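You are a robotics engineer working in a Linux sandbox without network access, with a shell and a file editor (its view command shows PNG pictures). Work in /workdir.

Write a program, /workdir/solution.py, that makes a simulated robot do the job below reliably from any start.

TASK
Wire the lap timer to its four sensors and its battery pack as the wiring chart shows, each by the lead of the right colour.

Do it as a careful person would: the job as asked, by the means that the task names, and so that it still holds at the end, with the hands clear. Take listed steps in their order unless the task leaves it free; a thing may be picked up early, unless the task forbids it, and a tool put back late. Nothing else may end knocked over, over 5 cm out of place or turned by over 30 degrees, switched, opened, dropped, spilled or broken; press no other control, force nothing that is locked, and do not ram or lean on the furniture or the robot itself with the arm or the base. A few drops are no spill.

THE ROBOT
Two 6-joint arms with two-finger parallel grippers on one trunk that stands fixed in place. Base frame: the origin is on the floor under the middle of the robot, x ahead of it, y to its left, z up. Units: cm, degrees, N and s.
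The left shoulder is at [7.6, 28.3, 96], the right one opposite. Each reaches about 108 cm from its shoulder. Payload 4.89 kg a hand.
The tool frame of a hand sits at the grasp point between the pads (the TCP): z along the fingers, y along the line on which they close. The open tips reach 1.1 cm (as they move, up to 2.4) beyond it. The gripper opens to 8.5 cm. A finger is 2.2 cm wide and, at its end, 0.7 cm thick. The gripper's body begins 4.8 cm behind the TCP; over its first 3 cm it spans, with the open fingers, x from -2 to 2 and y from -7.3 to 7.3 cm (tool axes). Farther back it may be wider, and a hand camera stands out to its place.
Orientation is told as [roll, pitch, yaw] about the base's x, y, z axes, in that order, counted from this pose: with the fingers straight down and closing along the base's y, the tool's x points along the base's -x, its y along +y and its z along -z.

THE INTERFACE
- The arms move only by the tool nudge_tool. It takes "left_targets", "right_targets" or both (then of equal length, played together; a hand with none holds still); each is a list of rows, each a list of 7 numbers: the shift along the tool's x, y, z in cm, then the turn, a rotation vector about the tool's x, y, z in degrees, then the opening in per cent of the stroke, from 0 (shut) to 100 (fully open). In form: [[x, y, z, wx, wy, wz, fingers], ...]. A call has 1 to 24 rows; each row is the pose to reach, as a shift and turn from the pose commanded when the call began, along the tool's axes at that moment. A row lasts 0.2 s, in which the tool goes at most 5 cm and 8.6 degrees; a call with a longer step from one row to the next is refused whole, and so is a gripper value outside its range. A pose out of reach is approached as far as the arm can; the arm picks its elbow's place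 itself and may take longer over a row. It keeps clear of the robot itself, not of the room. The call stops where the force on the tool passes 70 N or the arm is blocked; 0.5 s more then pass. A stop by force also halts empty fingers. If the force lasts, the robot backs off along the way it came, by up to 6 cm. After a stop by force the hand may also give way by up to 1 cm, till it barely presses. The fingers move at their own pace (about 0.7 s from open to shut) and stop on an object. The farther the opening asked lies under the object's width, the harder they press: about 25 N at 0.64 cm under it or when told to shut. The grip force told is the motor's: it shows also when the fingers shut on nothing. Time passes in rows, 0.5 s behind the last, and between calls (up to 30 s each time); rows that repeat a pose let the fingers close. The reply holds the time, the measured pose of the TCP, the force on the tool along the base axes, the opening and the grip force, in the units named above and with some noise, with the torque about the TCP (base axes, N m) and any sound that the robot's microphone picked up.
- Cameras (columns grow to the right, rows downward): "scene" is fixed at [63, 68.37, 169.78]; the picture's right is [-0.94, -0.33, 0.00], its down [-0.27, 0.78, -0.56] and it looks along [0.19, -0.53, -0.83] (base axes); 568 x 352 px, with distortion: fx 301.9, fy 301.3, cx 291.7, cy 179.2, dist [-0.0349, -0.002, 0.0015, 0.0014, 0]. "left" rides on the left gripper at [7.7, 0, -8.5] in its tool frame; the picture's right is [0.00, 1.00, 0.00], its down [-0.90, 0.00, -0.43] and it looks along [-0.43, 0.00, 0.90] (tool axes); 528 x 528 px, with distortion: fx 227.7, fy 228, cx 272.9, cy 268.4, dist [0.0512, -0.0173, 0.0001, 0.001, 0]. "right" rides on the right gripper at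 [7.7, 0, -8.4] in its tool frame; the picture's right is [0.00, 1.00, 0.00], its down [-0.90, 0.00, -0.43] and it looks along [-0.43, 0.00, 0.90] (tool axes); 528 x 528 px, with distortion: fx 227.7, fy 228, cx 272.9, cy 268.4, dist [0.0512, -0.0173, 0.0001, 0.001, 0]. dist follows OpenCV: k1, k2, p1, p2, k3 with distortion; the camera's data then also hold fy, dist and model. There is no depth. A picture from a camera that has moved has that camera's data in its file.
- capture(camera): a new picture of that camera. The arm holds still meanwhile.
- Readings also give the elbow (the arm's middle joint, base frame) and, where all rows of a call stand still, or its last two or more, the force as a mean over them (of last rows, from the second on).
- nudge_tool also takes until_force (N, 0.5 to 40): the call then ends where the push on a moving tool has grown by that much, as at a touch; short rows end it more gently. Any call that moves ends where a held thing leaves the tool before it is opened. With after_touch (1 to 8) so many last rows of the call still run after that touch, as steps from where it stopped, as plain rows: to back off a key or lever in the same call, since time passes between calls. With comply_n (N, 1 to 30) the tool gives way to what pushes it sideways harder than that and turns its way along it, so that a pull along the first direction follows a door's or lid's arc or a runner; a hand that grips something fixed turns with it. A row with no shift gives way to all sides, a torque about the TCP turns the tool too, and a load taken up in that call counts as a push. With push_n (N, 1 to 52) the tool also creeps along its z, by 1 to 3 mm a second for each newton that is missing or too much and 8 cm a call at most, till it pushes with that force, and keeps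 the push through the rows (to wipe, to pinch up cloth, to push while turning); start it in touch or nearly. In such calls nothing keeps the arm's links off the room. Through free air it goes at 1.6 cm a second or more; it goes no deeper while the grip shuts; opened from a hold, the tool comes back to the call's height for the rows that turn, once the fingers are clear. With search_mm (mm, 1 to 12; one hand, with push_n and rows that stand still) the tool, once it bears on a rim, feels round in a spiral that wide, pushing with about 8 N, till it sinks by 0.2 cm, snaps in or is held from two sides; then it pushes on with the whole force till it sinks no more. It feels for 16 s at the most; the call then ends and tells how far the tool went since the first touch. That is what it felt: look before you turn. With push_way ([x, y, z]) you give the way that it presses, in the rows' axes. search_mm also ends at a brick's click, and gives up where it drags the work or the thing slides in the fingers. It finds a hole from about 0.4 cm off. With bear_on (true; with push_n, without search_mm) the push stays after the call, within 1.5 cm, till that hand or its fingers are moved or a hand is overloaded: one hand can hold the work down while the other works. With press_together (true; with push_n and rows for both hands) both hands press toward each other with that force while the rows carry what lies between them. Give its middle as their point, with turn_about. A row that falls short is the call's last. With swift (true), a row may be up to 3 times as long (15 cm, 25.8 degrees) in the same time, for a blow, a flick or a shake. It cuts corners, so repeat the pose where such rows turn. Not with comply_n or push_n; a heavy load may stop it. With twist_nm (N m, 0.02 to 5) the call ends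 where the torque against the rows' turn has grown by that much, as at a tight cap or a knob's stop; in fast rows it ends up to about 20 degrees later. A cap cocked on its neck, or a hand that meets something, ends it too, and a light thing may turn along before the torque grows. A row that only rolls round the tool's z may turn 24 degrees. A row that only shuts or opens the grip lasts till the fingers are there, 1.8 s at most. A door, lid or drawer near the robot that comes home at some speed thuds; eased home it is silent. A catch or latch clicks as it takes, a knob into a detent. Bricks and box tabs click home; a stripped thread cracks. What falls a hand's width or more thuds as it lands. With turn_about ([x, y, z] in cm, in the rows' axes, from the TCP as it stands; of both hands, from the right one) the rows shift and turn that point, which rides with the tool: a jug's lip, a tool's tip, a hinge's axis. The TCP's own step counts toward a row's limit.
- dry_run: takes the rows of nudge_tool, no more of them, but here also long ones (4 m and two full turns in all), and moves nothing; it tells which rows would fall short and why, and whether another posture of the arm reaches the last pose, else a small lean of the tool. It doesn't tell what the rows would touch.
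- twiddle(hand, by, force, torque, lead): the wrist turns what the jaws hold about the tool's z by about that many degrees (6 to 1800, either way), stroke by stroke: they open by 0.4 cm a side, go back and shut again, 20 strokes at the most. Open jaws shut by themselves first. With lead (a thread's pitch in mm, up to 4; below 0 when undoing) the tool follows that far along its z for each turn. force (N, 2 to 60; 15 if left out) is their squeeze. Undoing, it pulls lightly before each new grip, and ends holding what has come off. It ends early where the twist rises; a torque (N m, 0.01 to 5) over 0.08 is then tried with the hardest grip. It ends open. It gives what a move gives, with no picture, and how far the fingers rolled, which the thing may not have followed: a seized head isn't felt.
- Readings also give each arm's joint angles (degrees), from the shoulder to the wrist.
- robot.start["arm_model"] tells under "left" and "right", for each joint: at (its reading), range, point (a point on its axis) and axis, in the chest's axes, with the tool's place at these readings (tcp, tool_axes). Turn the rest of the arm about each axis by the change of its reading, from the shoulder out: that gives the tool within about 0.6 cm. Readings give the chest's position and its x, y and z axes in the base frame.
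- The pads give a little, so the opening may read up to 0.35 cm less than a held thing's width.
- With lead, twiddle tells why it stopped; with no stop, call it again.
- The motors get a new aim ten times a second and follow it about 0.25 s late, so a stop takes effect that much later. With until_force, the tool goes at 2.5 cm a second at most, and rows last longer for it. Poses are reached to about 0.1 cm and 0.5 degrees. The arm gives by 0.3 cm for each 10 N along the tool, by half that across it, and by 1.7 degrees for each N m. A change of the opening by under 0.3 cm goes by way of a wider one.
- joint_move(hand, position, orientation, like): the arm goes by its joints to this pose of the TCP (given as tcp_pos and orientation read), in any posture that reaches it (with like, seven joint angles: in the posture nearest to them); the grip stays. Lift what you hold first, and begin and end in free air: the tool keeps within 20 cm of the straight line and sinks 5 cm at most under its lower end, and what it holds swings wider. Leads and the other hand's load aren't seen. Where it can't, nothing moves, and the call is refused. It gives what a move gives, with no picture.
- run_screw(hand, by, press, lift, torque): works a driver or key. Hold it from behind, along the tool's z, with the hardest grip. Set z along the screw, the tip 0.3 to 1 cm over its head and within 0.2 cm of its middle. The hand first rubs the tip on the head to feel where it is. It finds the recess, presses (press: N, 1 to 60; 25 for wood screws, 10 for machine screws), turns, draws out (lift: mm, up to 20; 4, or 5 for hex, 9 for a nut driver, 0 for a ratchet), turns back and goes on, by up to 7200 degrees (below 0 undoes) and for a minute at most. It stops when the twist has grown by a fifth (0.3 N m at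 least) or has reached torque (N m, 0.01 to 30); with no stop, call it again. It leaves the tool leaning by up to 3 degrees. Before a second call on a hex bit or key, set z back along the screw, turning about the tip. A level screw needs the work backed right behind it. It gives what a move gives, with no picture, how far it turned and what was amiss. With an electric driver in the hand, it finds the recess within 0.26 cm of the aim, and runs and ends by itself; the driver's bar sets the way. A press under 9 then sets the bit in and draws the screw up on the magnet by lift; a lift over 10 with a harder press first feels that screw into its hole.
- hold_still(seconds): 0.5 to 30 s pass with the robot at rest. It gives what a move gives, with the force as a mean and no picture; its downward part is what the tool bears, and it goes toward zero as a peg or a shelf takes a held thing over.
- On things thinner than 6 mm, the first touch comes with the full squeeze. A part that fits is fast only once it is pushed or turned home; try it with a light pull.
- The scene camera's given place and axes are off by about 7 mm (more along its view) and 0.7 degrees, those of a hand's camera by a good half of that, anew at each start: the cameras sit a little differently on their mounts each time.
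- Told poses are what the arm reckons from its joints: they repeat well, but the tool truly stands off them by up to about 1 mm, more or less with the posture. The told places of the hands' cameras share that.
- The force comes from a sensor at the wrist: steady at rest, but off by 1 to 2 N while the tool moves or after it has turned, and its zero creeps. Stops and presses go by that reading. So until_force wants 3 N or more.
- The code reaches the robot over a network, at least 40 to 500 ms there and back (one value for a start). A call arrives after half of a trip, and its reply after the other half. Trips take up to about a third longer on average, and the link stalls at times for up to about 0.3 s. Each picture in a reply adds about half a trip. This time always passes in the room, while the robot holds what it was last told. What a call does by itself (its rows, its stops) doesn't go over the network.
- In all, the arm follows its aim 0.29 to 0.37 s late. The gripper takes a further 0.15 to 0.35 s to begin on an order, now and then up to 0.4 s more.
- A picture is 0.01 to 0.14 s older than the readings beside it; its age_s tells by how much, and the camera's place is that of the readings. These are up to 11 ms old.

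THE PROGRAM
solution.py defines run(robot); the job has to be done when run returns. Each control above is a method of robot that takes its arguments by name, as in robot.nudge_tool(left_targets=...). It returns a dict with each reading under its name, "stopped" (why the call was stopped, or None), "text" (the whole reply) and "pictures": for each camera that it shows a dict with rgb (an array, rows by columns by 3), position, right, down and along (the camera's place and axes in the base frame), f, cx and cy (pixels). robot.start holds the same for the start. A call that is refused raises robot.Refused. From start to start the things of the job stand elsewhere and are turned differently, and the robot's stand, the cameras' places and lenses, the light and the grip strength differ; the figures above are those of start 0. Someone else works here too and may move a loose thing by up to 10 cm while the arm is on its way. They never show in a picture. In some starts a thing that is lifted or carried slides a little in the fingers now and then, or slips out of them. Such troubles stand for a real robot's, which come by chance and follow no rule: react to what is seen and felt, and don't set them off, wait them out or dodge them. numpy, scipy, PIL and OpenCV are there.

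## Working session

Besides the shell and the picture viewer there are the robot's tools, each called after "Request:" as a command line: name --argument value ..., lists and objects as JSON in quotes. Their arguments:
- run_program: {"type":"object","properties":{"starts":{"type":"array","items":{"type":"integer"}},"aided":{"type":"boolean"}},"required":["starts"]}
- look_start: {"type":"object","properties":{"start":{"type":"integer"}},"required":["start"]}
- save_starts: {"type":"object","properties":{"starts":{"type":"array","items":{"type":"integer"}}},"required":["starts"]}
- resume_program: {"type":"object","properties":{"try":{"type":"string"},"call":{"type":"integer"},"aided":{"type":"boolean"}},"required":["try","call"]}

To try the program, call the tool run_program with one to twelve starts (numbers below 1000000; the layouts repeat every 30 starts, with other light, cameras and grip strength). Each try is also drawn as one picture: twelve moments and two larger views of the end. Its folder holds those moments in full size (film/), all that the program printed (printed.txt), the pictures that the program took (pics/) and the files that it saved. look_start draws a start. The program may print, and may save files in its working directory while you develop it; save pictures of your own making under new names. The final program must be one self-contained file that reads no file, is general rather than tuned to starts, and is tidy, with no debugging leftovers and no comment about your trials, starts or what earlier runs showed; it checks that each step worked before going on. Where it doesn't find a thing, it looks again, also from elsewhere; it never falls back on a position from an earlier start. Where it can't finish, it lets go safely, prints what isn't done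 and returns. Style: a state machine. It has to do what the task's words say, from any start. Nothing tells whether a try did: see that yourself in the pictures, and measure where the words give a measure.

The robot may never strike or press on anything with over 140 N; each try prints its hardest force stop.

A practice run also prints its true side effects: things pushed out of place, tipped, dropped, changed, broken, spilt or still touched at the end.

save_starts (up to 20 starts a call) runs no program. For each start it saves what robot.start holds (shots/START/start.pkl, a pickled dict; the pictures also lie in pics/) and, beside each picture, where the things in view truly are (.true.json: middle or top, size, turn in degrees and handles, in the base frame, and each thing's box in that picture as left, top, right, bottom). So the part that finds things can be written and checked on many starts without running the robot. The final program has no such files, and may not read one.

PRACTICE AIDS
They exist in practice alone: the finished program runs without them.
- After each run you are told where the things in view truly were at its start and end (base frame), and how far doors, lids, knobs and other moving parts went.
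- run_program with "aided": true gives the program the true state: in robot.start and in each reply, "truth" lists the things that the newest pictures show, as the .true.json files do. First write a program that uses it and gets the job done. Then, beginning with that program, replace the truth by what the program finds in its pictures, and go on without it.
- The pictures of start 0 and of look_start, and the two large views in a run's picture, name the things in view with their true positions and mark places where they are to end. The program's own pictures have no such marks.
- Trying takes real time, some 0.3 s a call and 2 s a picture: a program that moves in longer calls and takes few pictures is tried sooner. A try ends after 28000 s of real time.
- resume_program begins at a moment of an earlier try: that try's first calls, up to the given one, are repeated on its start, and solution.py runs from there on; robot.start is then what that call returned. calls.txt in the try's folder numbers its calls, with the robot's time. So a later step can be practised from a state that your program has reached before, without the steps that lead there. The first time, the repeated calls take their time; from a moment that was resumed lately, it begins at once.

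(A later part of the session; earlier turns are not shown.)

```bash
cd /workdir && ls && wc -l src/*.py && cat mk.sh && cat dev_tail.py && cat src/i_job.py
```

```text
base.py
camlib.py
dev_tail.py
devlib.py
ed.py
exp_head.py
mk.sh
mont.py
pics
runs
shots
show.py
sol.py
solution.py
src
start0
survey.py
synth.py
t_ch14.py
t_chart.py
t_col.py
t_dbg.py
t_held.py
t_held2.py
t_land.py
t_map.py
t_plan.py
t_plugs.py
t_row.py
tmp
  118 src/a_head.py
   36 src/b_calib.py
   29 src/b_hand.py
  126 src/c_row.py
  113 src/d_chart.py
  123 src/e_space.py
  213 src/f_leads.py
   34 src/f_zheld.py
   75 src/g_arms.py
  222 src/h_plan.py
  386 src/i_job.py
 1475 total
#!/bin/bash
# mk.sh dev | final
cd /workdir; python3 devlib.py x
if [ "$1" = dev ]; then cat dev_tail.py >> solution.py; fi
python3 -c "import ast;ast.parse(open('/workdir/solution.py').read())"; wc -l solution.py


# ================= development logging (not part of the final program)
import pickle, time, traceback, builtins
DEV = open('dev.txt', 'w')
def print(*a): builtins.print(*a, file=DEV, flush=True)
np.set_printoptions(precision=2, suppress=True, linewidth=160)
class Spy:
    def __init__(self, robot):
        self.robot, self.start, self.log, self.n, self.time, self.truth = robot, robot.start, [], 0, 0.0, robot.start.get("truth")
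        self.Refused = robot.Refused; self.state = ""
    def nudge_tool(self, **kw):
        self.n += 1
        r = self.robot.nudge_tool(**kw); self.time = r["time"]; self.last = r
        heard = [l for l in r["text"].splitlines() if "heard" in l]
        self.log.append(dict(n=self.n, state=self.state, kw=kw, reading={k: v for k, v in r.items() if k not in ("pictures", "truth")}))
        if heard or (r["stopped"] and self.state not in ("pick", "insert", "lay_down")): print("   ", self.n, self.state, (r["stopped"] or "")[:90], heard)
        return r
    def capture(self, camera):
        self.n += 1
        r = self.robot.capture(camera=camera); self.truth = r.get("truth")
        self.log.append(dict(n=self.n, state=self.state, arm=camera, pic=r["pictures"][camera], truth=self.truth,
                             reading={k: v for k, v in self.last.items() if k not in ("pictures", "truth")}))
        return r
class DevJob(Job):
    def note(self, *words, **values):
        print("   ", self.spy.n, *words, {k: np.round(np.asarray(v, float), 2).tolist() for k, v in values.items()})
    def run(self):
        state, t0 = State.CALIBRATE, time.time()
        while state is not State.DONE:
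            name = self.spy.state = state.name.lower(); k = len(self.spy.log)
            state = getattr(self, name)()
            g = self.grasp
            for e in self.spy.log[k:]:
                if "pic" in e: e.update(colour=self.colour, held=self.held and (self.held.middle, self.held.tilt), socket=g and g.socket, plugged=dict(self.space.plugged) if self.space else {}, tilt=g and g.pose.tilt)
            if name == "read_chart": print(self.wiring, self.row.ports[2], self.space and self.space.chart, [len(h.mounts) for h in self.hands])
            if name == "choose" and state is not State.INSPECT:
                print(self.spy.n, f"t={self.spy.time:.0f} wall={time.time() - t0:.0f}", self.colour, g and (g.hand.name, "plug" if g.plug else f"cable {g.trail:.0f}", g.point[:2], f"tilt {g.pose.tilt} yaw {g.pose.yaw:.0f} back {g.backward} cost {g.cost:.1f}", g.socket, g.spot and (g.spot.tcp[:2], round(g.spot.yaw))))
                self.maps.append((self.spy.n, self.table.labels.astype(np.int8), [(p.colour, p.middle, p.yaw, p.score) for p in self.table.plugs]))
            if name == "pick": self.note("picked", w=self.hand.width, dz=self.hand.tcp[2] - g.pose.tcp[2], cost=g.cost, tilt=g.pose.tilt)
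            if DEV_STOP(self, name): break
        builtins.print(self.tries, self.space and len(self.space.plugged))
        print("end", self.spy.n, f"t={self.spy.time:.0f} wall={time.time() - t0:.0f}", self.tries)
def DEV_STOP(job, name): return False
def run(robot):
    spy = Spy(robot); job = DevJob(spy); job.spy = spy; job.maps = []
    try: job.run()
    except Exception: builtins.print('CRASH'); print(traceback.format_exc())
    finally:
        r = job.row
        pickle.dump(dict(log=spy.log, maps=job.maps, row=r and (r.ports, r.boxes, r.yaw), chart=job.space and job.space.chart, mounts={h.name: h.mounts for h in job.hands}), open("log.pkl", "wb"))
# ---------------------------------------------------------------- the job

class State(enum.Enum):
    CALIBRATE = enum.auto()
    FIND_DEVICES = enum.auto()
    READ_CHART = enum.auto()
    SURVEY = enum.auto()
    CHOOSE = enum.auto()
    APPROACH = enum.auto()
    PICK = enum.auto()
    CARRY = enum.auto()
    INSERT = enum.auto()
    SET_ASIDE = enum.auto()
    LAY_DOWN = enum.auto()
    LET_GO = enum.auto()
    INSPECT = enum.auto()
    FINISH = enum.auto()
    DONE = enum.auto()


class Job:
    """The state machine. Each state is the method of its name, and returns the next state."""
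    TRIES_PER_LEAD, PUSHES, INSPECTIONS = 14, 4, 4

    def __init__(self, robot):
        self.hands = self.left, self.right = [Hand(robot, name) for name in HANDS]
        self.hand = self.left
        self.row = self.space = self.planner = self.wiring = self.table = self.grasp = self.held = None
        self.label_views, self.failures = [], []
        self.tries = dict.fromkeys(COLOURS, 0)
        self.colour, self.inspections = None, 0

    def run(self):
        state = State.CALIBRATE
        while state is not State.DONE:
            state = getattr(self, state.name.lower())()

    # ------------------------------------------------------------ looking

    def other(self, hand):
        return self.right if hand is self.left else self.left

    def rest_pose(self, hand):
        return Pose(hand.arm.base + [58.0, 6.0 * hand.arm.side, 4.0], 15.0, 0.0)

    def look_ahead(self, tcp, tilt):
        """A picture from the free air before the devices, with the other hand out of the way."""
        hand = self.left if tcp[1] > -16 else self.right
        for mover, goal in ((self.other(hand), self.rest_pose(self.other(hand))), (hand, Pose(np.array(tcp), tilt, 0.0))):
            if np.linalg.norm(mover.pose.tcp - goal.tcp) > 1:
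                mover.move(goal)
        return hand.look()

    def travel(self, hand, goal, opening=STROKE):
        """Bring an empty hand to a pose; whether it got there."""
        if np.linalg.norm(hand.pose.tcp - goal.tcp) < 0.1 and abs(hand.pose.tilt - goal.tilt) < 1:
            return True
        for width in (opening, min(opening, 2.2)):
            route = self.planner.travel_route(hand, goal, width)
            if route:
                hand.opening = width
                return hand.move(*route)
        return False

    def overlook(self, hand, side, depths):
        """The first of some poses high over the table that keeps well clear of the chart."""
        poses = [Pose(self.row.point(depth, side, 24), 0.0, self.row.yaw) for depth in depths]
        return next((pose for pose in poses if self.space.room(hand.arm, [pose], STROKE) > 3), poses[-1])

    def post(self, hand):
        """Where a hand waits and overlooks its side of the table."""
        return self.overlook(hand, self.row.local(hand.arm.base)[1], (3, -2, -8))

    def look_from(self, hand, pose):
        """A picture from a pose, or None if the hand cannot go there."""
        if self.space.room(hand.arm, [pose], STROKE) < 1.5:
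            return None
        self.travel(self.other(hand), self.post(self.other(hand)))
        return hand.look() if self.travel(hand, pose) else None

    def add_look(self, hand, pose):
        view = self.look_from(hand, pose)
        if view is not None:
            self.table.add(Sight(view, self.space))

    def search(self, colour):
        """Look from further places, the nearest to the lead's cable first, till its loose plugs are seen."""
        places = []
        for hand in self.hands:
            outer = self.row.local(hand.arm.base)[1]
            end = hand.arm.side * (hand.arm.side * self.row.local(self.row.boxes)[:, 1]).max()
            for depth, side, height, tilt, yaw in ((12, outer, 21, 22, 0), (10, outer + 12 * hand.arm.side, 21, 22, 0),
                                                   (6, end + 8 * hand.arm.side, 19, 0, -50 * hand.arm.side),
                                                   (-8, end, 19, 0, 0), (-12, outer, 19, 0, 0)):
                places.append((hand, Pose(self.row.point(depth, side, height), tilt, self.row.yaw + yaw)))
        beads = self.table.cable(colour)
        if len(beads):
            places.sort(key=lambda place: np.linalg.norm(beads[:, :2] - place[1].tcp[:2], axis=1).min())
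        for hand, pose in places[:5] if len(beads) else places:
            if len(self.table.loose(colour)) >= len(self.open_sockets(colour)):
                return
            self.add_look(hand, pose)

    def open_sockets(self, colour):
        return [socket for socket in self.wiring[colour] if socket not in self.space.plugged]

    # ------------------------------------------------------------ states

    def calibrate(self):
        """Learn how each hand's camera sits on its mount, from the finger pads against the table."""
        for hand in (self.right, self.left):
            hand.move(self.rest_pose(hand))
        for hand in (self.left, self.right):
            for x, side, z in ((60, 40, 90), (60, 30, 90), (58, 35, 94), (62, 46, 89), (58, 24, 89), (64, 38, 96)):
                if len(hand.mounts) < 3:
                    hand.move(Pose(np.array([x, side * hand.arm.side, z], float), 0.0, 0.0))
                    hand.look()
            hand.move(self.rest_pose(hand))
        return State.FIND_DEVICES

    def find_devices(self):
        for x, y, z in ((66, -6, 94), (66, 4, 94), (66, -15, 94), (60, -6, 97), (72, -6, 96)):
            row = find_row(self.look_ahead((x, y, z), 40.0))
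            if row is None:
                continue
            sides = row.local(row.boxes)[:, 1]
            self.label_views = [self.look_ahead(row.point(-11, side, 12), 50.0)
                                for side in (sides.max() - 4, 0, sides.min() + 6)]
            self.row = refine_row(row, self.label_views)
            if self.row is not None:
                return State.READ_CHART
        print("The lap timer and its five devices were not found.")
        return State.FINISH

    def read_chart(self):
        for depth, side, height in ((-13, -3, 34), (-13, 8, 34), (-13, -13, 34), (-20, -3, 36), (-8, -3, 38)):
            view = self.look_ahead(self.row.point(depth, side, height), 75.0)
            chart = find_chart(view, self.row)
            self.wiring = None if chart is None else read_chart(view, chart, self.label_views, self.row)
            if self.wiring is not None:
                self.space = Space(self.row, chart)
                self.planner = Planner(self.space, self.hands)
                self.hand = min(self.hands, key=lambda hand: abs(hand.pose.tcp[1]))
                return State.SURVEY
            for socket in self.row.sockets[[PORTS, PORTS // 2, -1]]:
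                self.label_views.append(self.look_ahead(socket - 10 * self.row.inward + 9 * UP - side / 4 * self.row.leftward, 50.0))
        print("The wiring chart could not be read.")
        return State.FINISH

    def survey(self):
        self.table = TableMap(self.space)
        self.add_look(self.hand, self.overlook(self.hand, -3, (-7, -11, -15)))
        for hand in (self.hand, self.other(self.hand)):
            self.add_look(hand, self.post(hand))
        return State.CHOOSE

    def choose(self):
        """Go on with a lead that is begun; else take one that is easy to pick up and lies near the front."""
        colours = [colour for colour in COLOURS if self.open_sockets(colour) and self.tries[colour] < self.TRIES_PER_LEAD]
        if not colours:
            return State.INSPECT
        self.colour = min(colours, key=lambda colour: (
            self.tries[colour] // 5, len(self.open_sockets(colour)),
            min((grasp.cost + 0.1 * self.row.local(grasp.point)[0] for grasp in self.plug_grasps(colour)), default=np.inf)))
        self.search(self.colour)
        self.grasp = self.plug_grasp()
        if self.grasp is None or self.grasp.cost > TUG_COST:
            self.grasp = self.cable_grasp() or self.grasp
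        self.tries[self.colour] += 1 if self.grasp else 3
        return State.APPROACH if self.grasp else State.SURVEY

    def anchor(self):
        """The socket that already holds the lead in hand, or None."""
        return next((self.row.sockets[socket] for socket in self.wiring[self.colour] if socket in self.space.plugged), None)

    def doubt(self, grasp):
        """What failed grasps of the same kind at about the same place add to the cost of this one."""
        return sum(5 if failed.hand is grasp.hand else 2.5 for failed in self.failures
                   if failed.colour == grasp.colour and (failed.plug is None) == (grasp.plug is None)
                   and np.linalg.norm(failed.point - grasp.point) < 4)

    def loose_plugs(self, colour):
        return self.table.loose(colour)[:len(self.open_sockets(colour))]

    def socket_for(self, plug):
        return self.planner.nearest(self.open_sockets(plug.colour), plug.middle)

    def plug_grasps(self, colour):
        """The best few ways to take each loose plug of a lead."""
        grasps = [replace(grasp, cost=grasp.cost + self.doubt(grasp)) for plug in self.loose_plugs(colour) for hand in self.hands
                  for grasp in self.planner.plug_grasps(self.table, plug, self.socket_for(plug), [hand])[:3]]
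        return sorted(grasps, key=lambda grasp: grasp.cost)

    def plug_grasp(self):
        for grasp in self.plug_grasps(self.colour):
            if grasp.socket is None:
                grasp.spot = self.planner.relay_spot(self.table, grasp, self.socket_for(grasp.plug), self.anchor())
            if grasp.socket is not None or grasp.spot is not None:
                return grasp
        return None

    def cable_grasp(self):
        """A pull at the cable that brings a hidden, hemmed-in or distant plug into the open."""
        plugs, beads, anchor = self.loose_plugs(self.colour), self.table.cable(self.colour), self.anchor()
        if len(beads) < 4:
            return None
        end = plugs[0].middle if plugs else beads[along_cable(beads, beads[0] if anchor is None else anchor).argmax()]
        grasps = (grasp for grasp in self.planner.cable_grasps(self.table, self.colour, end)
                  if not self.doubt(grasp))
        for grasp in itertools.islice(grasps, 12):
            grasp.spot = self.planner.tug_spot(self.table, grasp, end, anchor)
            if grasp.spot is not None:
                return grasp
        return None

    def give_up_grasp(self, reason):
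        print(f"{self.colour} lead: {reason}")
        self.failures.append(self.grasp)
        lifted = self.hand.opening == 0 and self.hand.width > 0.1 and self.hand.tcp[2] > self.grasp.pose.tcp[2] + 1.2
        return State.SET_ASIDE if lifted else State.LET_GO

    def approach(self):
        """Hover over the place of the grasp, and see from near that the lead still lies there."""
        self.hand = hand = self.grasp.hand
        self.travel(self.other(hand), self.post(self.other(hand)))
        for _ in range(3):
            if not self.travel(hand, self.grasp.hover, self.grasp.opening):
                return self.give_up_grasp("the hand did not get over it")
            near = TableMap(self.space)
            near.add(Sight(hand.look(), self.space))
            grasp = self.seen_again(near)
            if grasp is None:
                return self.give_up_grasp("it is not where it was seen")
            shift = np.linalg.norm(grasp.point - self.grasp.point) + abs(grasp.pose.yaw - self.grasp.pose.yaw) / 15
            self.grasp = grasp
            if shift < (2.5 if grasp.plug else 0.8):
                return State.PICK
        return self.give_up_grasp("it keeps shifting")

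    def seen_again(self, near):
        """The grasp, set right by a near picture; None if that does not show the thing."""
        old = self.grasp
        if old.plug is None:
            beads = near.cable(self.colour)
            gaps = np.linalg.norm(beads - old.point, axis=1)
            if not len(beads) or gaps.min() > 4:
                return None
            across = heading(old.pose.yaw + 90)
            shift = (beads[gaps < gaps.min() + 0.7].mean(axis=0) - old.point) @ across * across
            if not self.planner.can_stand(self.hand, old.pose.shifted(shift), old.opening):
                return None
            return replace(old, pose=old.pose.shifted(shift), point=old.point + shift)
        plug = min(near.loose(self.colour), key=lambda plug: np.linalg.norm(plug.middle - old.point), default=None)
        if plug is None or np.linalg.norm(plug.middle - old.point) > 12:
            return None
        for grasp in self.planner.plug_grasps(near, plug, self.socket_for(old.plug), [self.hand]):
            if old.socket is not None and grasp.socket is not None:
                return grasp
            if old.socket is None and (grasp.pose.tilt, grasp.backward) == (old.pose.tilt, old.backward):
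                return replace(grasp, spot=old.spot)
        return None

    def touch_down(self, pose):
        """Lower the hand onto the table at a pose; how much higher than that it met something, or None."""
        hand = self.hand
        if not hand.move(pose.at_height(hand.pose.tcp[2])):
            return None
        if hand.move(pose.shifted(1.0 * UP), step=0.5, guard=5.0):
            if hand.move(pose.shifted(-0.7 * UP), step=0.2, guard=3.5):
                return None
        return hand.pose.tcp[2] - pose.tcp[2]

    def pick(self):
        hand, grasp = self.hand, self.grasp
        hand.opening = grasp.opening
        height = self.touch_down(grasp.pose)
        if height is None or height > 0.75:
            return self.give_up_grasp("the fingers did not get down beside it")
        hand.move(hand.pose.shifted(FINGER_CLEARANCE * UP))
        hand.grip(0.0)
        if not self.holding():
            return self.give_up_grasp(f"the fingers shut to {hand.width:.2f} cm")
        self.held = Held((grasp.point - hand.pose.tcp) @ hand.pose.axes * [1, 0, 1], grasp.pose.tilt)
        return State.CARRY

    def holding(self):
        low, high = (1.1, 1.6) if self.grasp.plug else (0.1, 0.6)
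        return low < self.hand.width < high

    def before_socket(self, hole, gap):
        """The pose that holds the plug level, with its pin so far before a hole."""
        pose = Pose(hole, self.held.tilt, self.row.yaw)
        return pose.shifted(-(PIN_END + gap) * self.row.inward - pose.axes @ self.held.middle)

    def carry(self):
        hand, grasp = self.hand, self.grasp
        goal = grasp.spot or self.before_socket(self.row.sockets[grasp.socket], 3.0)
        route = None
        if grasp.plug and self.anchor() is None:
            far_socket = next(socket for socket in self.wiring[self.colour] if socket != self.socket_for(grasp.plug))
            route = self.planner.high_route(self.table, grasp, goal, far_socket)
        route = route or self.planner.low_route(hand, goal)
        if route is None:
            return self.give_up_grasp("there is no room to carry it")
        if not hand.move(*route, step=2.0, guard=6.0) or not self.holding():
            return self.give_up_grasp("it caught on something" if self.holding() else "it slipped in the fingers")
        return State.LAY_DOWN if grasp.spot else State.INSERT

    def insert(self):
        """Aim by a picture of the hole and the held plug, and push till it snaps in; a miss tells where the pin is."""
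        hand, socket = self.hand, self.grasp.socket
        hole = self.row.sockets[socket]
        for _ in range(self.PUSHES):
            if not hand.move(self.before_socket(hole - 0.5 * UP, 3.0), step=1.0, guard=6.0) or not self.holding():
                break
            view = hand.look()
            seen = see_hole(view, self.row, self.row.sockets[socket], 0.45)
            hole = hole if seen is None else seen
            before = self.held
            self.held = self.held.seen(view, self.colour) or self.held
            self.note("aim", hole=hole - self.row.sockets[socket], seen=seen is not None, rise=(self.held.middle - before.middle) @ before.axes[2], pitch=before.tilt - self.held.tilt if before is not self.held else np.nan)
            if self.space.room(hand.arm, [self.before_socket(hole, 0.0)], 1.4) < 0:
                break
            if hand.move(self.before_socket(hole, 2.5), self.before_socket(hole, 0.6), step=0.5, guard=6.0):
                hand.move(self.before_socket(hole, -2.0), step=0.16, guard=17.0)
            gap = (self.before_socket(hole, 0.0).tcp - hand.tcp) @ self.row.inward
            self.note("push", gap=gap)
            if hand.heard("snap"):
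                self.space.plugged[socket] = self.colour
                return State.LET_GO
            if abs(gap) < 0.8:
                self.held.middle = self.held.middle + gap * self.held.axes[0]
            hand.move(hand.pose.shifted(-2 * self.row.inward), step=1.0)
        return self.give_up_grasp("its plug did not go into the socket")

    def note(self, *words, **values):
        pass

    def set_aside(self):
        """Bring what the fingers still hold to a bare place or back to where it lay, to begin anew from there."""
        hand, grasp = self.hand, self.grasp
        bare = grasp.plug and self.planner.relay_spot(self.table, grasp, self.socket_for(grasp.plug), self.anchor())
        for grasp.spot in filter(None, (bare, grasp.pose)):
            route = self.planner.low_route(hand, grasp.spot)
            if route and hand.move(*route, step=2.0, guard=6.0):
                return State.LAY_DOWN
        return State.LET_GO

    def lay_down(self):
        if self.touch_down(self.grasp.spot) is not None:
            self.hand.move(self.hand.pose.shifted(0.1 * UP))
        return State.LET_GO

    def let_go(self):
        """Open the fingers and lift them clear."""
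        hand = self.hand
        hand.grip(max(2.2, hand.opening))
        hand.move(hand.pose.at_height(max(hand.pose.tcp[2], self.row.table + 10)), step=1.5)
        return State.SURVEY

    def inspect(self):
        """Look at each socket from the front, and take up again what is not plugged in."""
        self.inspections += 1
        sides = self.row.local(self.row.boxes)[:, 1]
        for hand, side in ((self.left, sides.max() - 4), (self.left, 0), (self.right, sides.min() + 6)):
            view = self.look_from(hand, Pose(self.row.point(-11, side, 13), 45.0, self.row.yaw))
            self.hand = hand
            for socket in list(self.space.plugged) if view is not None else []:
                if see_hole(view, self.row, self.row.sockets[socket], 0.35) is not None:
                    print(f"{self.space.plugged.pop(socket)} lead: a plug has come out")
        again = any(self.open_sockets(colour) and self.tries[colour] < self.TRIES_PER_LEAD for colour in COLOURS)
        return State.SURVEY if again and self.inspections < self.INSPECTIONS else State.FINISH

    def finish(self):
        for hand in self.hands:
            if self.planner is None:
                hand.move(self.rest_pose(hand))
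            else:
                self.travel(hand, self.rest_pose(hand))
        undone = [colour for colour in COLOURS if self.wiring is None or self.open_sockets(colour)]
        print("Not done: the " + ", ".join(undone) + " lead(s)." if undone else "All five leads are plugged in.")
        return State.DONE


def run(robot):
    Job(robot).run()
```

```bash
cd /workdir && cat src/h_plan.py src/g_arms.py
```

```text
# ---------------------------------------------------------------- planning

HOVER, TRAVEL_HEIGHT, CARRY_HEIGHT, LANE, HIGH_SIDE = 5.0, 19.0, 8.5, -11.5, 56.0
INSERT_TILTS, OTHER_TILTS = (20, 25, 15, 30, 10, 35), (0, 40)
FINGER_CLEARANCE, TUG_COST = 0.13, 7.0


@dataclass
class Grasp:
    """A way to take a plug, or its cable at some distance (trail) from it, and where to bring it."""
    hand: Hand
    pose: Pose
    opening: float
    colour: str
    point: np.ndarray
    cost: float
    plug: Plug = None
    backward: bool = False
    trail: float = 0.0
    socket: int = None
    spot: Pose = None

    @property
    def hover(self):
        return self.pose.shifted(HOVER * UP)


def grasp_pose(arm, point, table, tilt, yaw):
    """The pose in which the fingers stand on the table on both sides of a barrel's middle."""
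    axes = leaning(tilt, yaw)
    front, back = axes @ [-PAD_HALF_WIDTH, 0, TIP_SHUT], axes @ [PAD_HALF_WIDTH, 0, TIP_SHUT]
    tcp = point + 0.8 * heading(yaw) - front
    return arm.pose(np.r_[tcp[:2], table - back[2]], tilt, yaw)


def cable_pose(arm, point, table, tilt, yaw):
    """The pose in which the lowest corners of the fingers stand on both sides of a point of a cable."""
    tcp = np.r_[point[:2], table] - leaning(tilt, yaw) @ [PAD_HALF_WIDTH * min(tilt / 15, 1), 0, TIP_SHUT]
    return arm.pose(tcp, tilt, yaw)


class Planner:
    """Chooses grasps, places to lay a plug down, and routes."""

    def __init__(self, space, hands):
        self.space, self.row, self.hands = space, space.row, hands

    def insert_pose(self, hand, tilt, socket, gap):
        """About where a hand is when it holds a plug's pin so far before a socket."""
        middle = self.row.sockets[socket] - (PIN_END + gap) * self.row.inward
        return grasp_pose(hand.arm, middle, middle[2] - BARREL_RADIUS, tilt, self.row.yaw)

    def can_insert(self, hand, tilt, socket):
        return tilt in INSERT_TILTS and hand.arm.reaches(self.insert_pose(hand, tilt, socket, -2.0), 0.5)

    def can_stand(self, hand, pose, opening):
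        """Whether a hand can go straight down to a pose on the table, and up from it again."""
        return self.space.room(hand.arm, [pose.shifted(rise * UP) for rise in (0.0, 3.0, 6.5)], opening) > 0.3

    def nearest(self, sockets, point):
        return min(sockets, key=lambda index: np.linalg.norm(self.row.sockets[index] - point))

    def can_take(self, spot, yaw, socket):
        """Whether a hand could bring a plug that lies about there to a socket."""
        return any(self.can_insert(hand, tilt, socket) and all(
            self.can_stand(hand, grasp_pose(hand.arm, spot + shift * self.row.leftward, self.row.table, tilt, yaw), 4.0)
            for shift in (-3, 3)) for hand in self.hands for tilt in INSERT_TILTS)

    def plug_grasps(self, table, plug, socket, hands):
        """The ways to take a plug, the best first; each with the socket if the hand can bring it there."""
        grasps = []
        for opening in (2.9, 2.2):
            clutter = table.clutter(plug.middle, plug.yaw, BARREL_RADIUS + 0.15, opening / 2 + PAD_THICKNESS + 0.2)
            for hand, tilt, backward in itertools.product(hands, INSERT_TILTS + OTHER_TILTS, (False, True)):
                pose = grasp_pose(hand.arm, plug.middle, self.row.table, tilt, plug.yaw + 180 * backward)
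                if self.can_stand(hand, pose, opening):
                    direct = not backward and self.can_insert(hand, tilt, socket)
                    cost = (min(clutter, 8) + 3 * (not direct) + backward + abs(tilt - 20) / 20 + 0.5 * (opening < 2.5)
                            + 0.3 * (hand.arm.side * plug.middle[1] < 0) + 3 * (not hand.arm.reaches(pose.shifted(6.5 * UP), 1.0)))
                    grasps.append(Grasp(hand, pose, opening, plug.colour, plug.middle, cost, plug, backward,
                                        socket=socket if direct else None))
        return sorted(grasps, key=lambda grasp: grasp.cost)

    def cable_grasps(self, table, colour, end):
        """The ways to take a cable, the nearest to the end that is to be moved first."""
        beads = table.cable(colour)
        trails = along_cable(beads, end)
        for index in np.argsort(trails):
            bead = beads[index]
            near = beads[np.linalg.norm(beads - bead, axis=1) < 1.9]
            if len(near) < 4 or any(np.linalg.norm(plug.middle - bead) < 4.2 for plug in table.plugs):
                continue
            yaw = yaw_of(np.linalg.svd(near - near.mean(axis=0))[2][0])
            if table.clutter(bead, yaw, 0.7, 2.2) > 0.5:
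                continue
            hands = sorted(self.hands, key=lambda hand: abs(hand.arm.base[1] - bead[1]))
            for hand, skew, tilt, turn in itertools.product(hands, (0, 20, -20, 40, -40), (0, 15, 30), (0, 180)):
                pose, opening = cable_pose(hand.arm, bead, self.row.table, tilt, wrap(2 * yaw) / 2 + skew + turn), 2.6 + abs(skew) / 60
                if self.can_stand(hand, pose, opening):
                    yield Grasp(hand, pose, opening, colour, bead, TUG_COST, trail=float(trails[index]))
                    break

    def lane_spots(self, table, anchor, slack, lifted=None):
        """Places before the row, within the slack of what holds the lead's other end, with their bare radius."""
        spots = grid(self.row.point(-14, -60, 0), 1.5 * self.row.inward, 1.5 * self.row.leftward, 7, 81).reshape(-1, 3)
        if anchor is not None:
            spots = spots[np.linalg.norm(spots - anchor, axis=1) < slack]
        return spots, table.at(table.bare_round(lifted), spots)

    def relay_spot(self, table, grasp, socket, anchor):
        """Where to lay a plug so that a hand can take it from there to its socket; None if nowhere."""
        spots, bare = self.lane_spots(table, anchor, LEAD_LENGTH - 12)
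        costs = 2 * (4 - np.minimum(bare, 4)) + 0.02 * np.linalg.norm(spots - grasp.point, axis=1)
        for index, turn in itertools.product(np.argsort(costs), (0, 45, -45, 90, -90)):
            yaw = self.row.yaw + turn
            pose = grasp_pose(grasp.hand.arm, spots[index], self.row.table, grasp.pose.tilt, yaw + 180 * grasp.backward)
            if self.can_stand(grasp.hand, pose, 4.0) and self.can_take(spots[index], yaw, socket):
                return pose
        return None

    def landing_path(self, table, grasp, goal, socket):
        """Poses that set the far plug of a hanging lead down and drag it till it lies flat in the open; or None."""
        spots, bare = self.lane_spots(table, goal.tcp, LEAD_LENGTH - 9, grasp.colour)
        spans = (goal.tcp - spots) @ self.row.leftward
        costs = (8 - np.minimum(bare, 8) + 0.15 * np.abs(np.abs(spans) - (LEAD_LENGTH - 16))
                 + 0.06 * np.linalg.norm(spots - grasp.point, axis=1))
        paths = []
        for index in np.argsort(costs):
            along = np.sign(spans[index]) * self.row.leftward
            path = [self.high_pose(grasp, spots[index] - 11 * along),
                    self.in_lane(Pose(spots[index] + 25 * along + 31 * UP, 30.0, self.row.yaw))]
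            if abs(path[0].tcp[1]) < HIGH_SIDE and all(grasp.hand.arm.reaches(pose, 0.5) for pose in path):
                if self.can_take(spots[index], yaw_of(-along), socket):
                    return path
                paths.append(path)
            if len(paths) > 25:
                break
        return paths[0] if paths else None

    def high_pose(self, grasp, spot):
        """The pose in which the far plug of a held lead hangs just over a spot."""
        droop = (-3.0 if grasp.backward else 2.0) * self.row.inward
        return Pose(spot + droop + (LEAD_LENGTH + 5) * UP, 30.0 if grasp.backward else 45.0, self.row.yaw)

    def lifting_path(self, table, grasp):
        """Poses that lift a lead along its own track and round the end of the row; none if it lies before the row."""
        depths, sides, _ = self.row.local(table.cable(grasp.colour)).T
        if not (depths > -2).any():
            return []
        side, ends = np.median(sides[depths > -2]), self.row.local(self.row.boxes)[:, 1]
        side = max(side, ends.max() + 11) if side > 0 else min(side, ends.min() - 11)
        spot = self.row.point(-7, side, 0)
        return [self.high_pose(grasp, np.clip(spot, [0, -HIGH_SIDE, 0], [np.inf, HIGH_SIDE, np.inf]))]

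    def tug_spot(self, table, grasp, end, anchor):
        """Where to pull a cable so that the plug at its end comes to lie in the open; None if nowhere."""
        spots, bare = self.lane_spots(table, anchor, LEAD_LENGTH - 6 - grasp.trail)
        spans = np.linalg.norm(end - spots, axis=1, keepdims=True)
        ends = spots + (end - spots) * np.minimum(grasp.trail / np.maximum(spans, 0.1), 1)
        costs = (10 - np.minimum(self.space.distance(ends), 10) + 3 - np.minimum(table.at(table.bare_round(), ends), 3)
                 + 1.5 - np.minimum(bare, 1.5) + 0.02 * np.linalg.norm(spots - grasp.point, axis=1))
        for index, turn in itertools.product(np.argsort(costs), (0, 40, -40)):
            pose = cable_pose(grasp.hand.arm, spots[index], self.row.table, grasp.pose.tilt, grasp.pose.yaw + turn)
            if np.linalg.norm(ends[index] - end) > 6 and self.can_stand(grasp.hand, pose, 4.0):
                return pose
        return None

    def in_lane(self, pose):
        return pose.shifted((LANE - self.row.local(pose.tcp)[0]) * self.row.inward)

    def best_route(self, hand, routes, width, margin):
        """The first of the routes that leaves the margin, else the roomiest that touches nothing; or None."""
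        best, most = None, 0.0
        for route in routes:
            room = self.space.room_along(hand.arm, [hand.pose] + route, width)
            if room > most:
                best, most = route, room
            if room >= margin:
                break
        return best

    def travel_route(self, hand, goal, width):
        """Poses that bring an empty hand to the goal over the devices and round the chart."""
        height = self.row.table + TRAVEL_HEIGHT
        first, last = (pose.at_height(max(pose.tcp[2], height)) for pose in (hand.pose, goal))
        back = [pose.shifted(-6 * self.row.inward) for pose in (first, last)]
        lane = [self.in_lane(pose) for pose in (first, last)]
        middles = [[first, last], [first, back[1]], [back[0], last], back, [first, lane[1]], [lane[0], last],
                   [first] + lane + [last], [back[0]] + lane + [back[1]]]
        ends = self.space.room(hand.arm, [hand.pose, goal], width)
        return self.best_route(hand, [middle + [goal] for middle in middles], width, min(1.5, ends - 0.2))

    def ways_out(self, hand):
        """Ways to lift a held lead off the table and, as far as need be, away from the row's end and the chart."""
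        outward = np.sign(self.row.local(hand.pose.tcp)[1]) * self.row.leftward
        for height, aside in itertools.product((CARRY_HEIGHT, 11.0, 15.0), (0, 5, 10, 16)):
            lifted = hand.pose.at_height(max(hand.pose.tcp[2], self.row.table + height))
            yield [lifted, lifted.shifted(aside * outward)]

    def best_carry(self, hand, routes):
        return self.best_route(hand, routes, 1.4, min(2.0, self.space.room(hand.arm, [hand.pose], 1.4) - 0.1))

    def low_route(self, hand, goal):
        """Poses that bring a lead low round the row's end and along the lane before it, to end over the goal."""
        last = goal.at_height(self.row.table + CARRY_HEIGHT)
        routes = []
        for way in self.ways_out(hand):
            front = self.in_lane(way[-1]).at_height(min(way[-1].tcp[2], self.row.table + 11))
            middles = [[Pose(front.tcp, goal.tilt, goal.yaw)], [front]]
            if self.row.local(hand.pose.tcp)[0] < -6:
                middles.insert(0, [])
            routes += [way + middle + [self.in_lane(goal).at_height(front.tcp[2]), last] for middle in middles]
        return self.best_carry(hand, routes)

    def high_route(self, table, grasp, goal, far_socket):
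        """Poses that peel a free lead off the table and off other leads, land its far plug and end over the goal."""
        landing = self.landing_path(table, grasp, goal, far_socket)
        if landing is None:
            return None
        last = goal.at_height(self.row.table + CARRY_HEIGHT)
        path = self.lifting_path(table, grasp) + landing + [self.in_lane(last).shifted(2 * UP), last]
        return self.best_carry(grasp.hand, [way + path for way in self.ways_out(grasp.hand)])
# ---------------------------------------------------------------- moving a hand

# The force sensor's zero shifts as the hand turns, so a call that is guarded by force turns only so far.
GUARDED_TURN = 20.0


class Hand:
    """One arm with its gripper and camera. It keeps the commanded pose, from which the rows are counted."""

    def __init__(self, robot, name):
        self.robot, self.name, self.reading = robot, name, robot.start
        base = np.add(robot.start["chest position"], robot.start["arm_model"][name]["point"][0])
        self.arm = Arm(1 if name == "left" else -1, base)
        self.opening, self.mounts = STROKE, []
        self.settle()

    @property
    def tcp(self):
        return np.array(self.reading[self.name + "_tcp_pos"], float)

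    @property
    def measured_axes(self):
        return rotation_of(self.reading[self.name + "_orientation"])

    @property
    def width(self):
        return float(self.reading[self.name + "_width"])

    def heard(self, sound):
        return any(sound in line for line in self.reading["text"].splitlines() if "heard" in line)

    def settle(self):
        """Count from where the hand is, after a move that did not end where it was told to."""
        self.axes = self.measured_axes
        yaw = yaw_of(self.axes[:, 1]) - 90
        tilt = np.degrees(np.arctan2(self.axes[:, 2] @ heading(yaw), -self.axes[2, 2]))
        self.pose = self.arm.pose(self.tcp, float(tilt), yaw)

    def play(self, poses, guard=None):
        """Go through the poses, one a row; False if the hand is stopped or falls short."""
        options = {"until_force": guard} if guard else {}
        percent = 100.0 * self.opening / STROKE
        while poses:
            turned = [np.linalg.norm(turn_between(self.axes, pose.axes)) for pose in poses[:20]]
            count = next((index + 1 for index, turn in enumerate(turned) if guard and turn > GUARDED_TURN), 20)
            part, poses = poses[:count], poses[count:]
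            rows = [[*map(float, (pose.tcp - self.pose.tcp) @ self.axes), *map(float, turn_between(self.axes, pose.axes)),
                     percent] for pose in part]
            self.reading = self.robot.nudge_tool(**{self.name + "_targets": rows}, **options)
            self.pose, self.axes = part[-1], part[-1].axes
            short = (np.linalg.norm(self.tcp - self.pose.tcp) > 0.8
                     or np.linalg.norm(turn_between(self.axes, self.measured_axes)) > 4)
            if self.reading["stopped"] or short:
                self.settle()
                return False
        return True

    def move(self, *goals, step=4.0, guard=None):
        """Go through the goals in straight lines, pausing at each so that no corner is cut."""
        poses = []
        for start, goal in zip((self.pose,) + goals, goals):
            poses += start.steps_to(goal, step, 7.5) + [goal]
        return self.play(poses, guard)

    def grip(self, opening):
        self.opening = opening
        self.play([self.pose] * 2)

    def look(self):
        picture = self.robot.capture(camera=self.name)["pictures"][self.name]
        if len(self.mounts) < 5 and self.width > STROKE - 0.2:
            mount = camera_mount(View(picture, self.tcp, self.measured_axes, self.width))
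            self.mounts += [] if mount is None else [mount]
        mount = np.median(self.mounts, axis=0) if self.mounts else np.zeros(6)
        return View(picture, self.tcp, self.measured_axes, self.width, mount)
```

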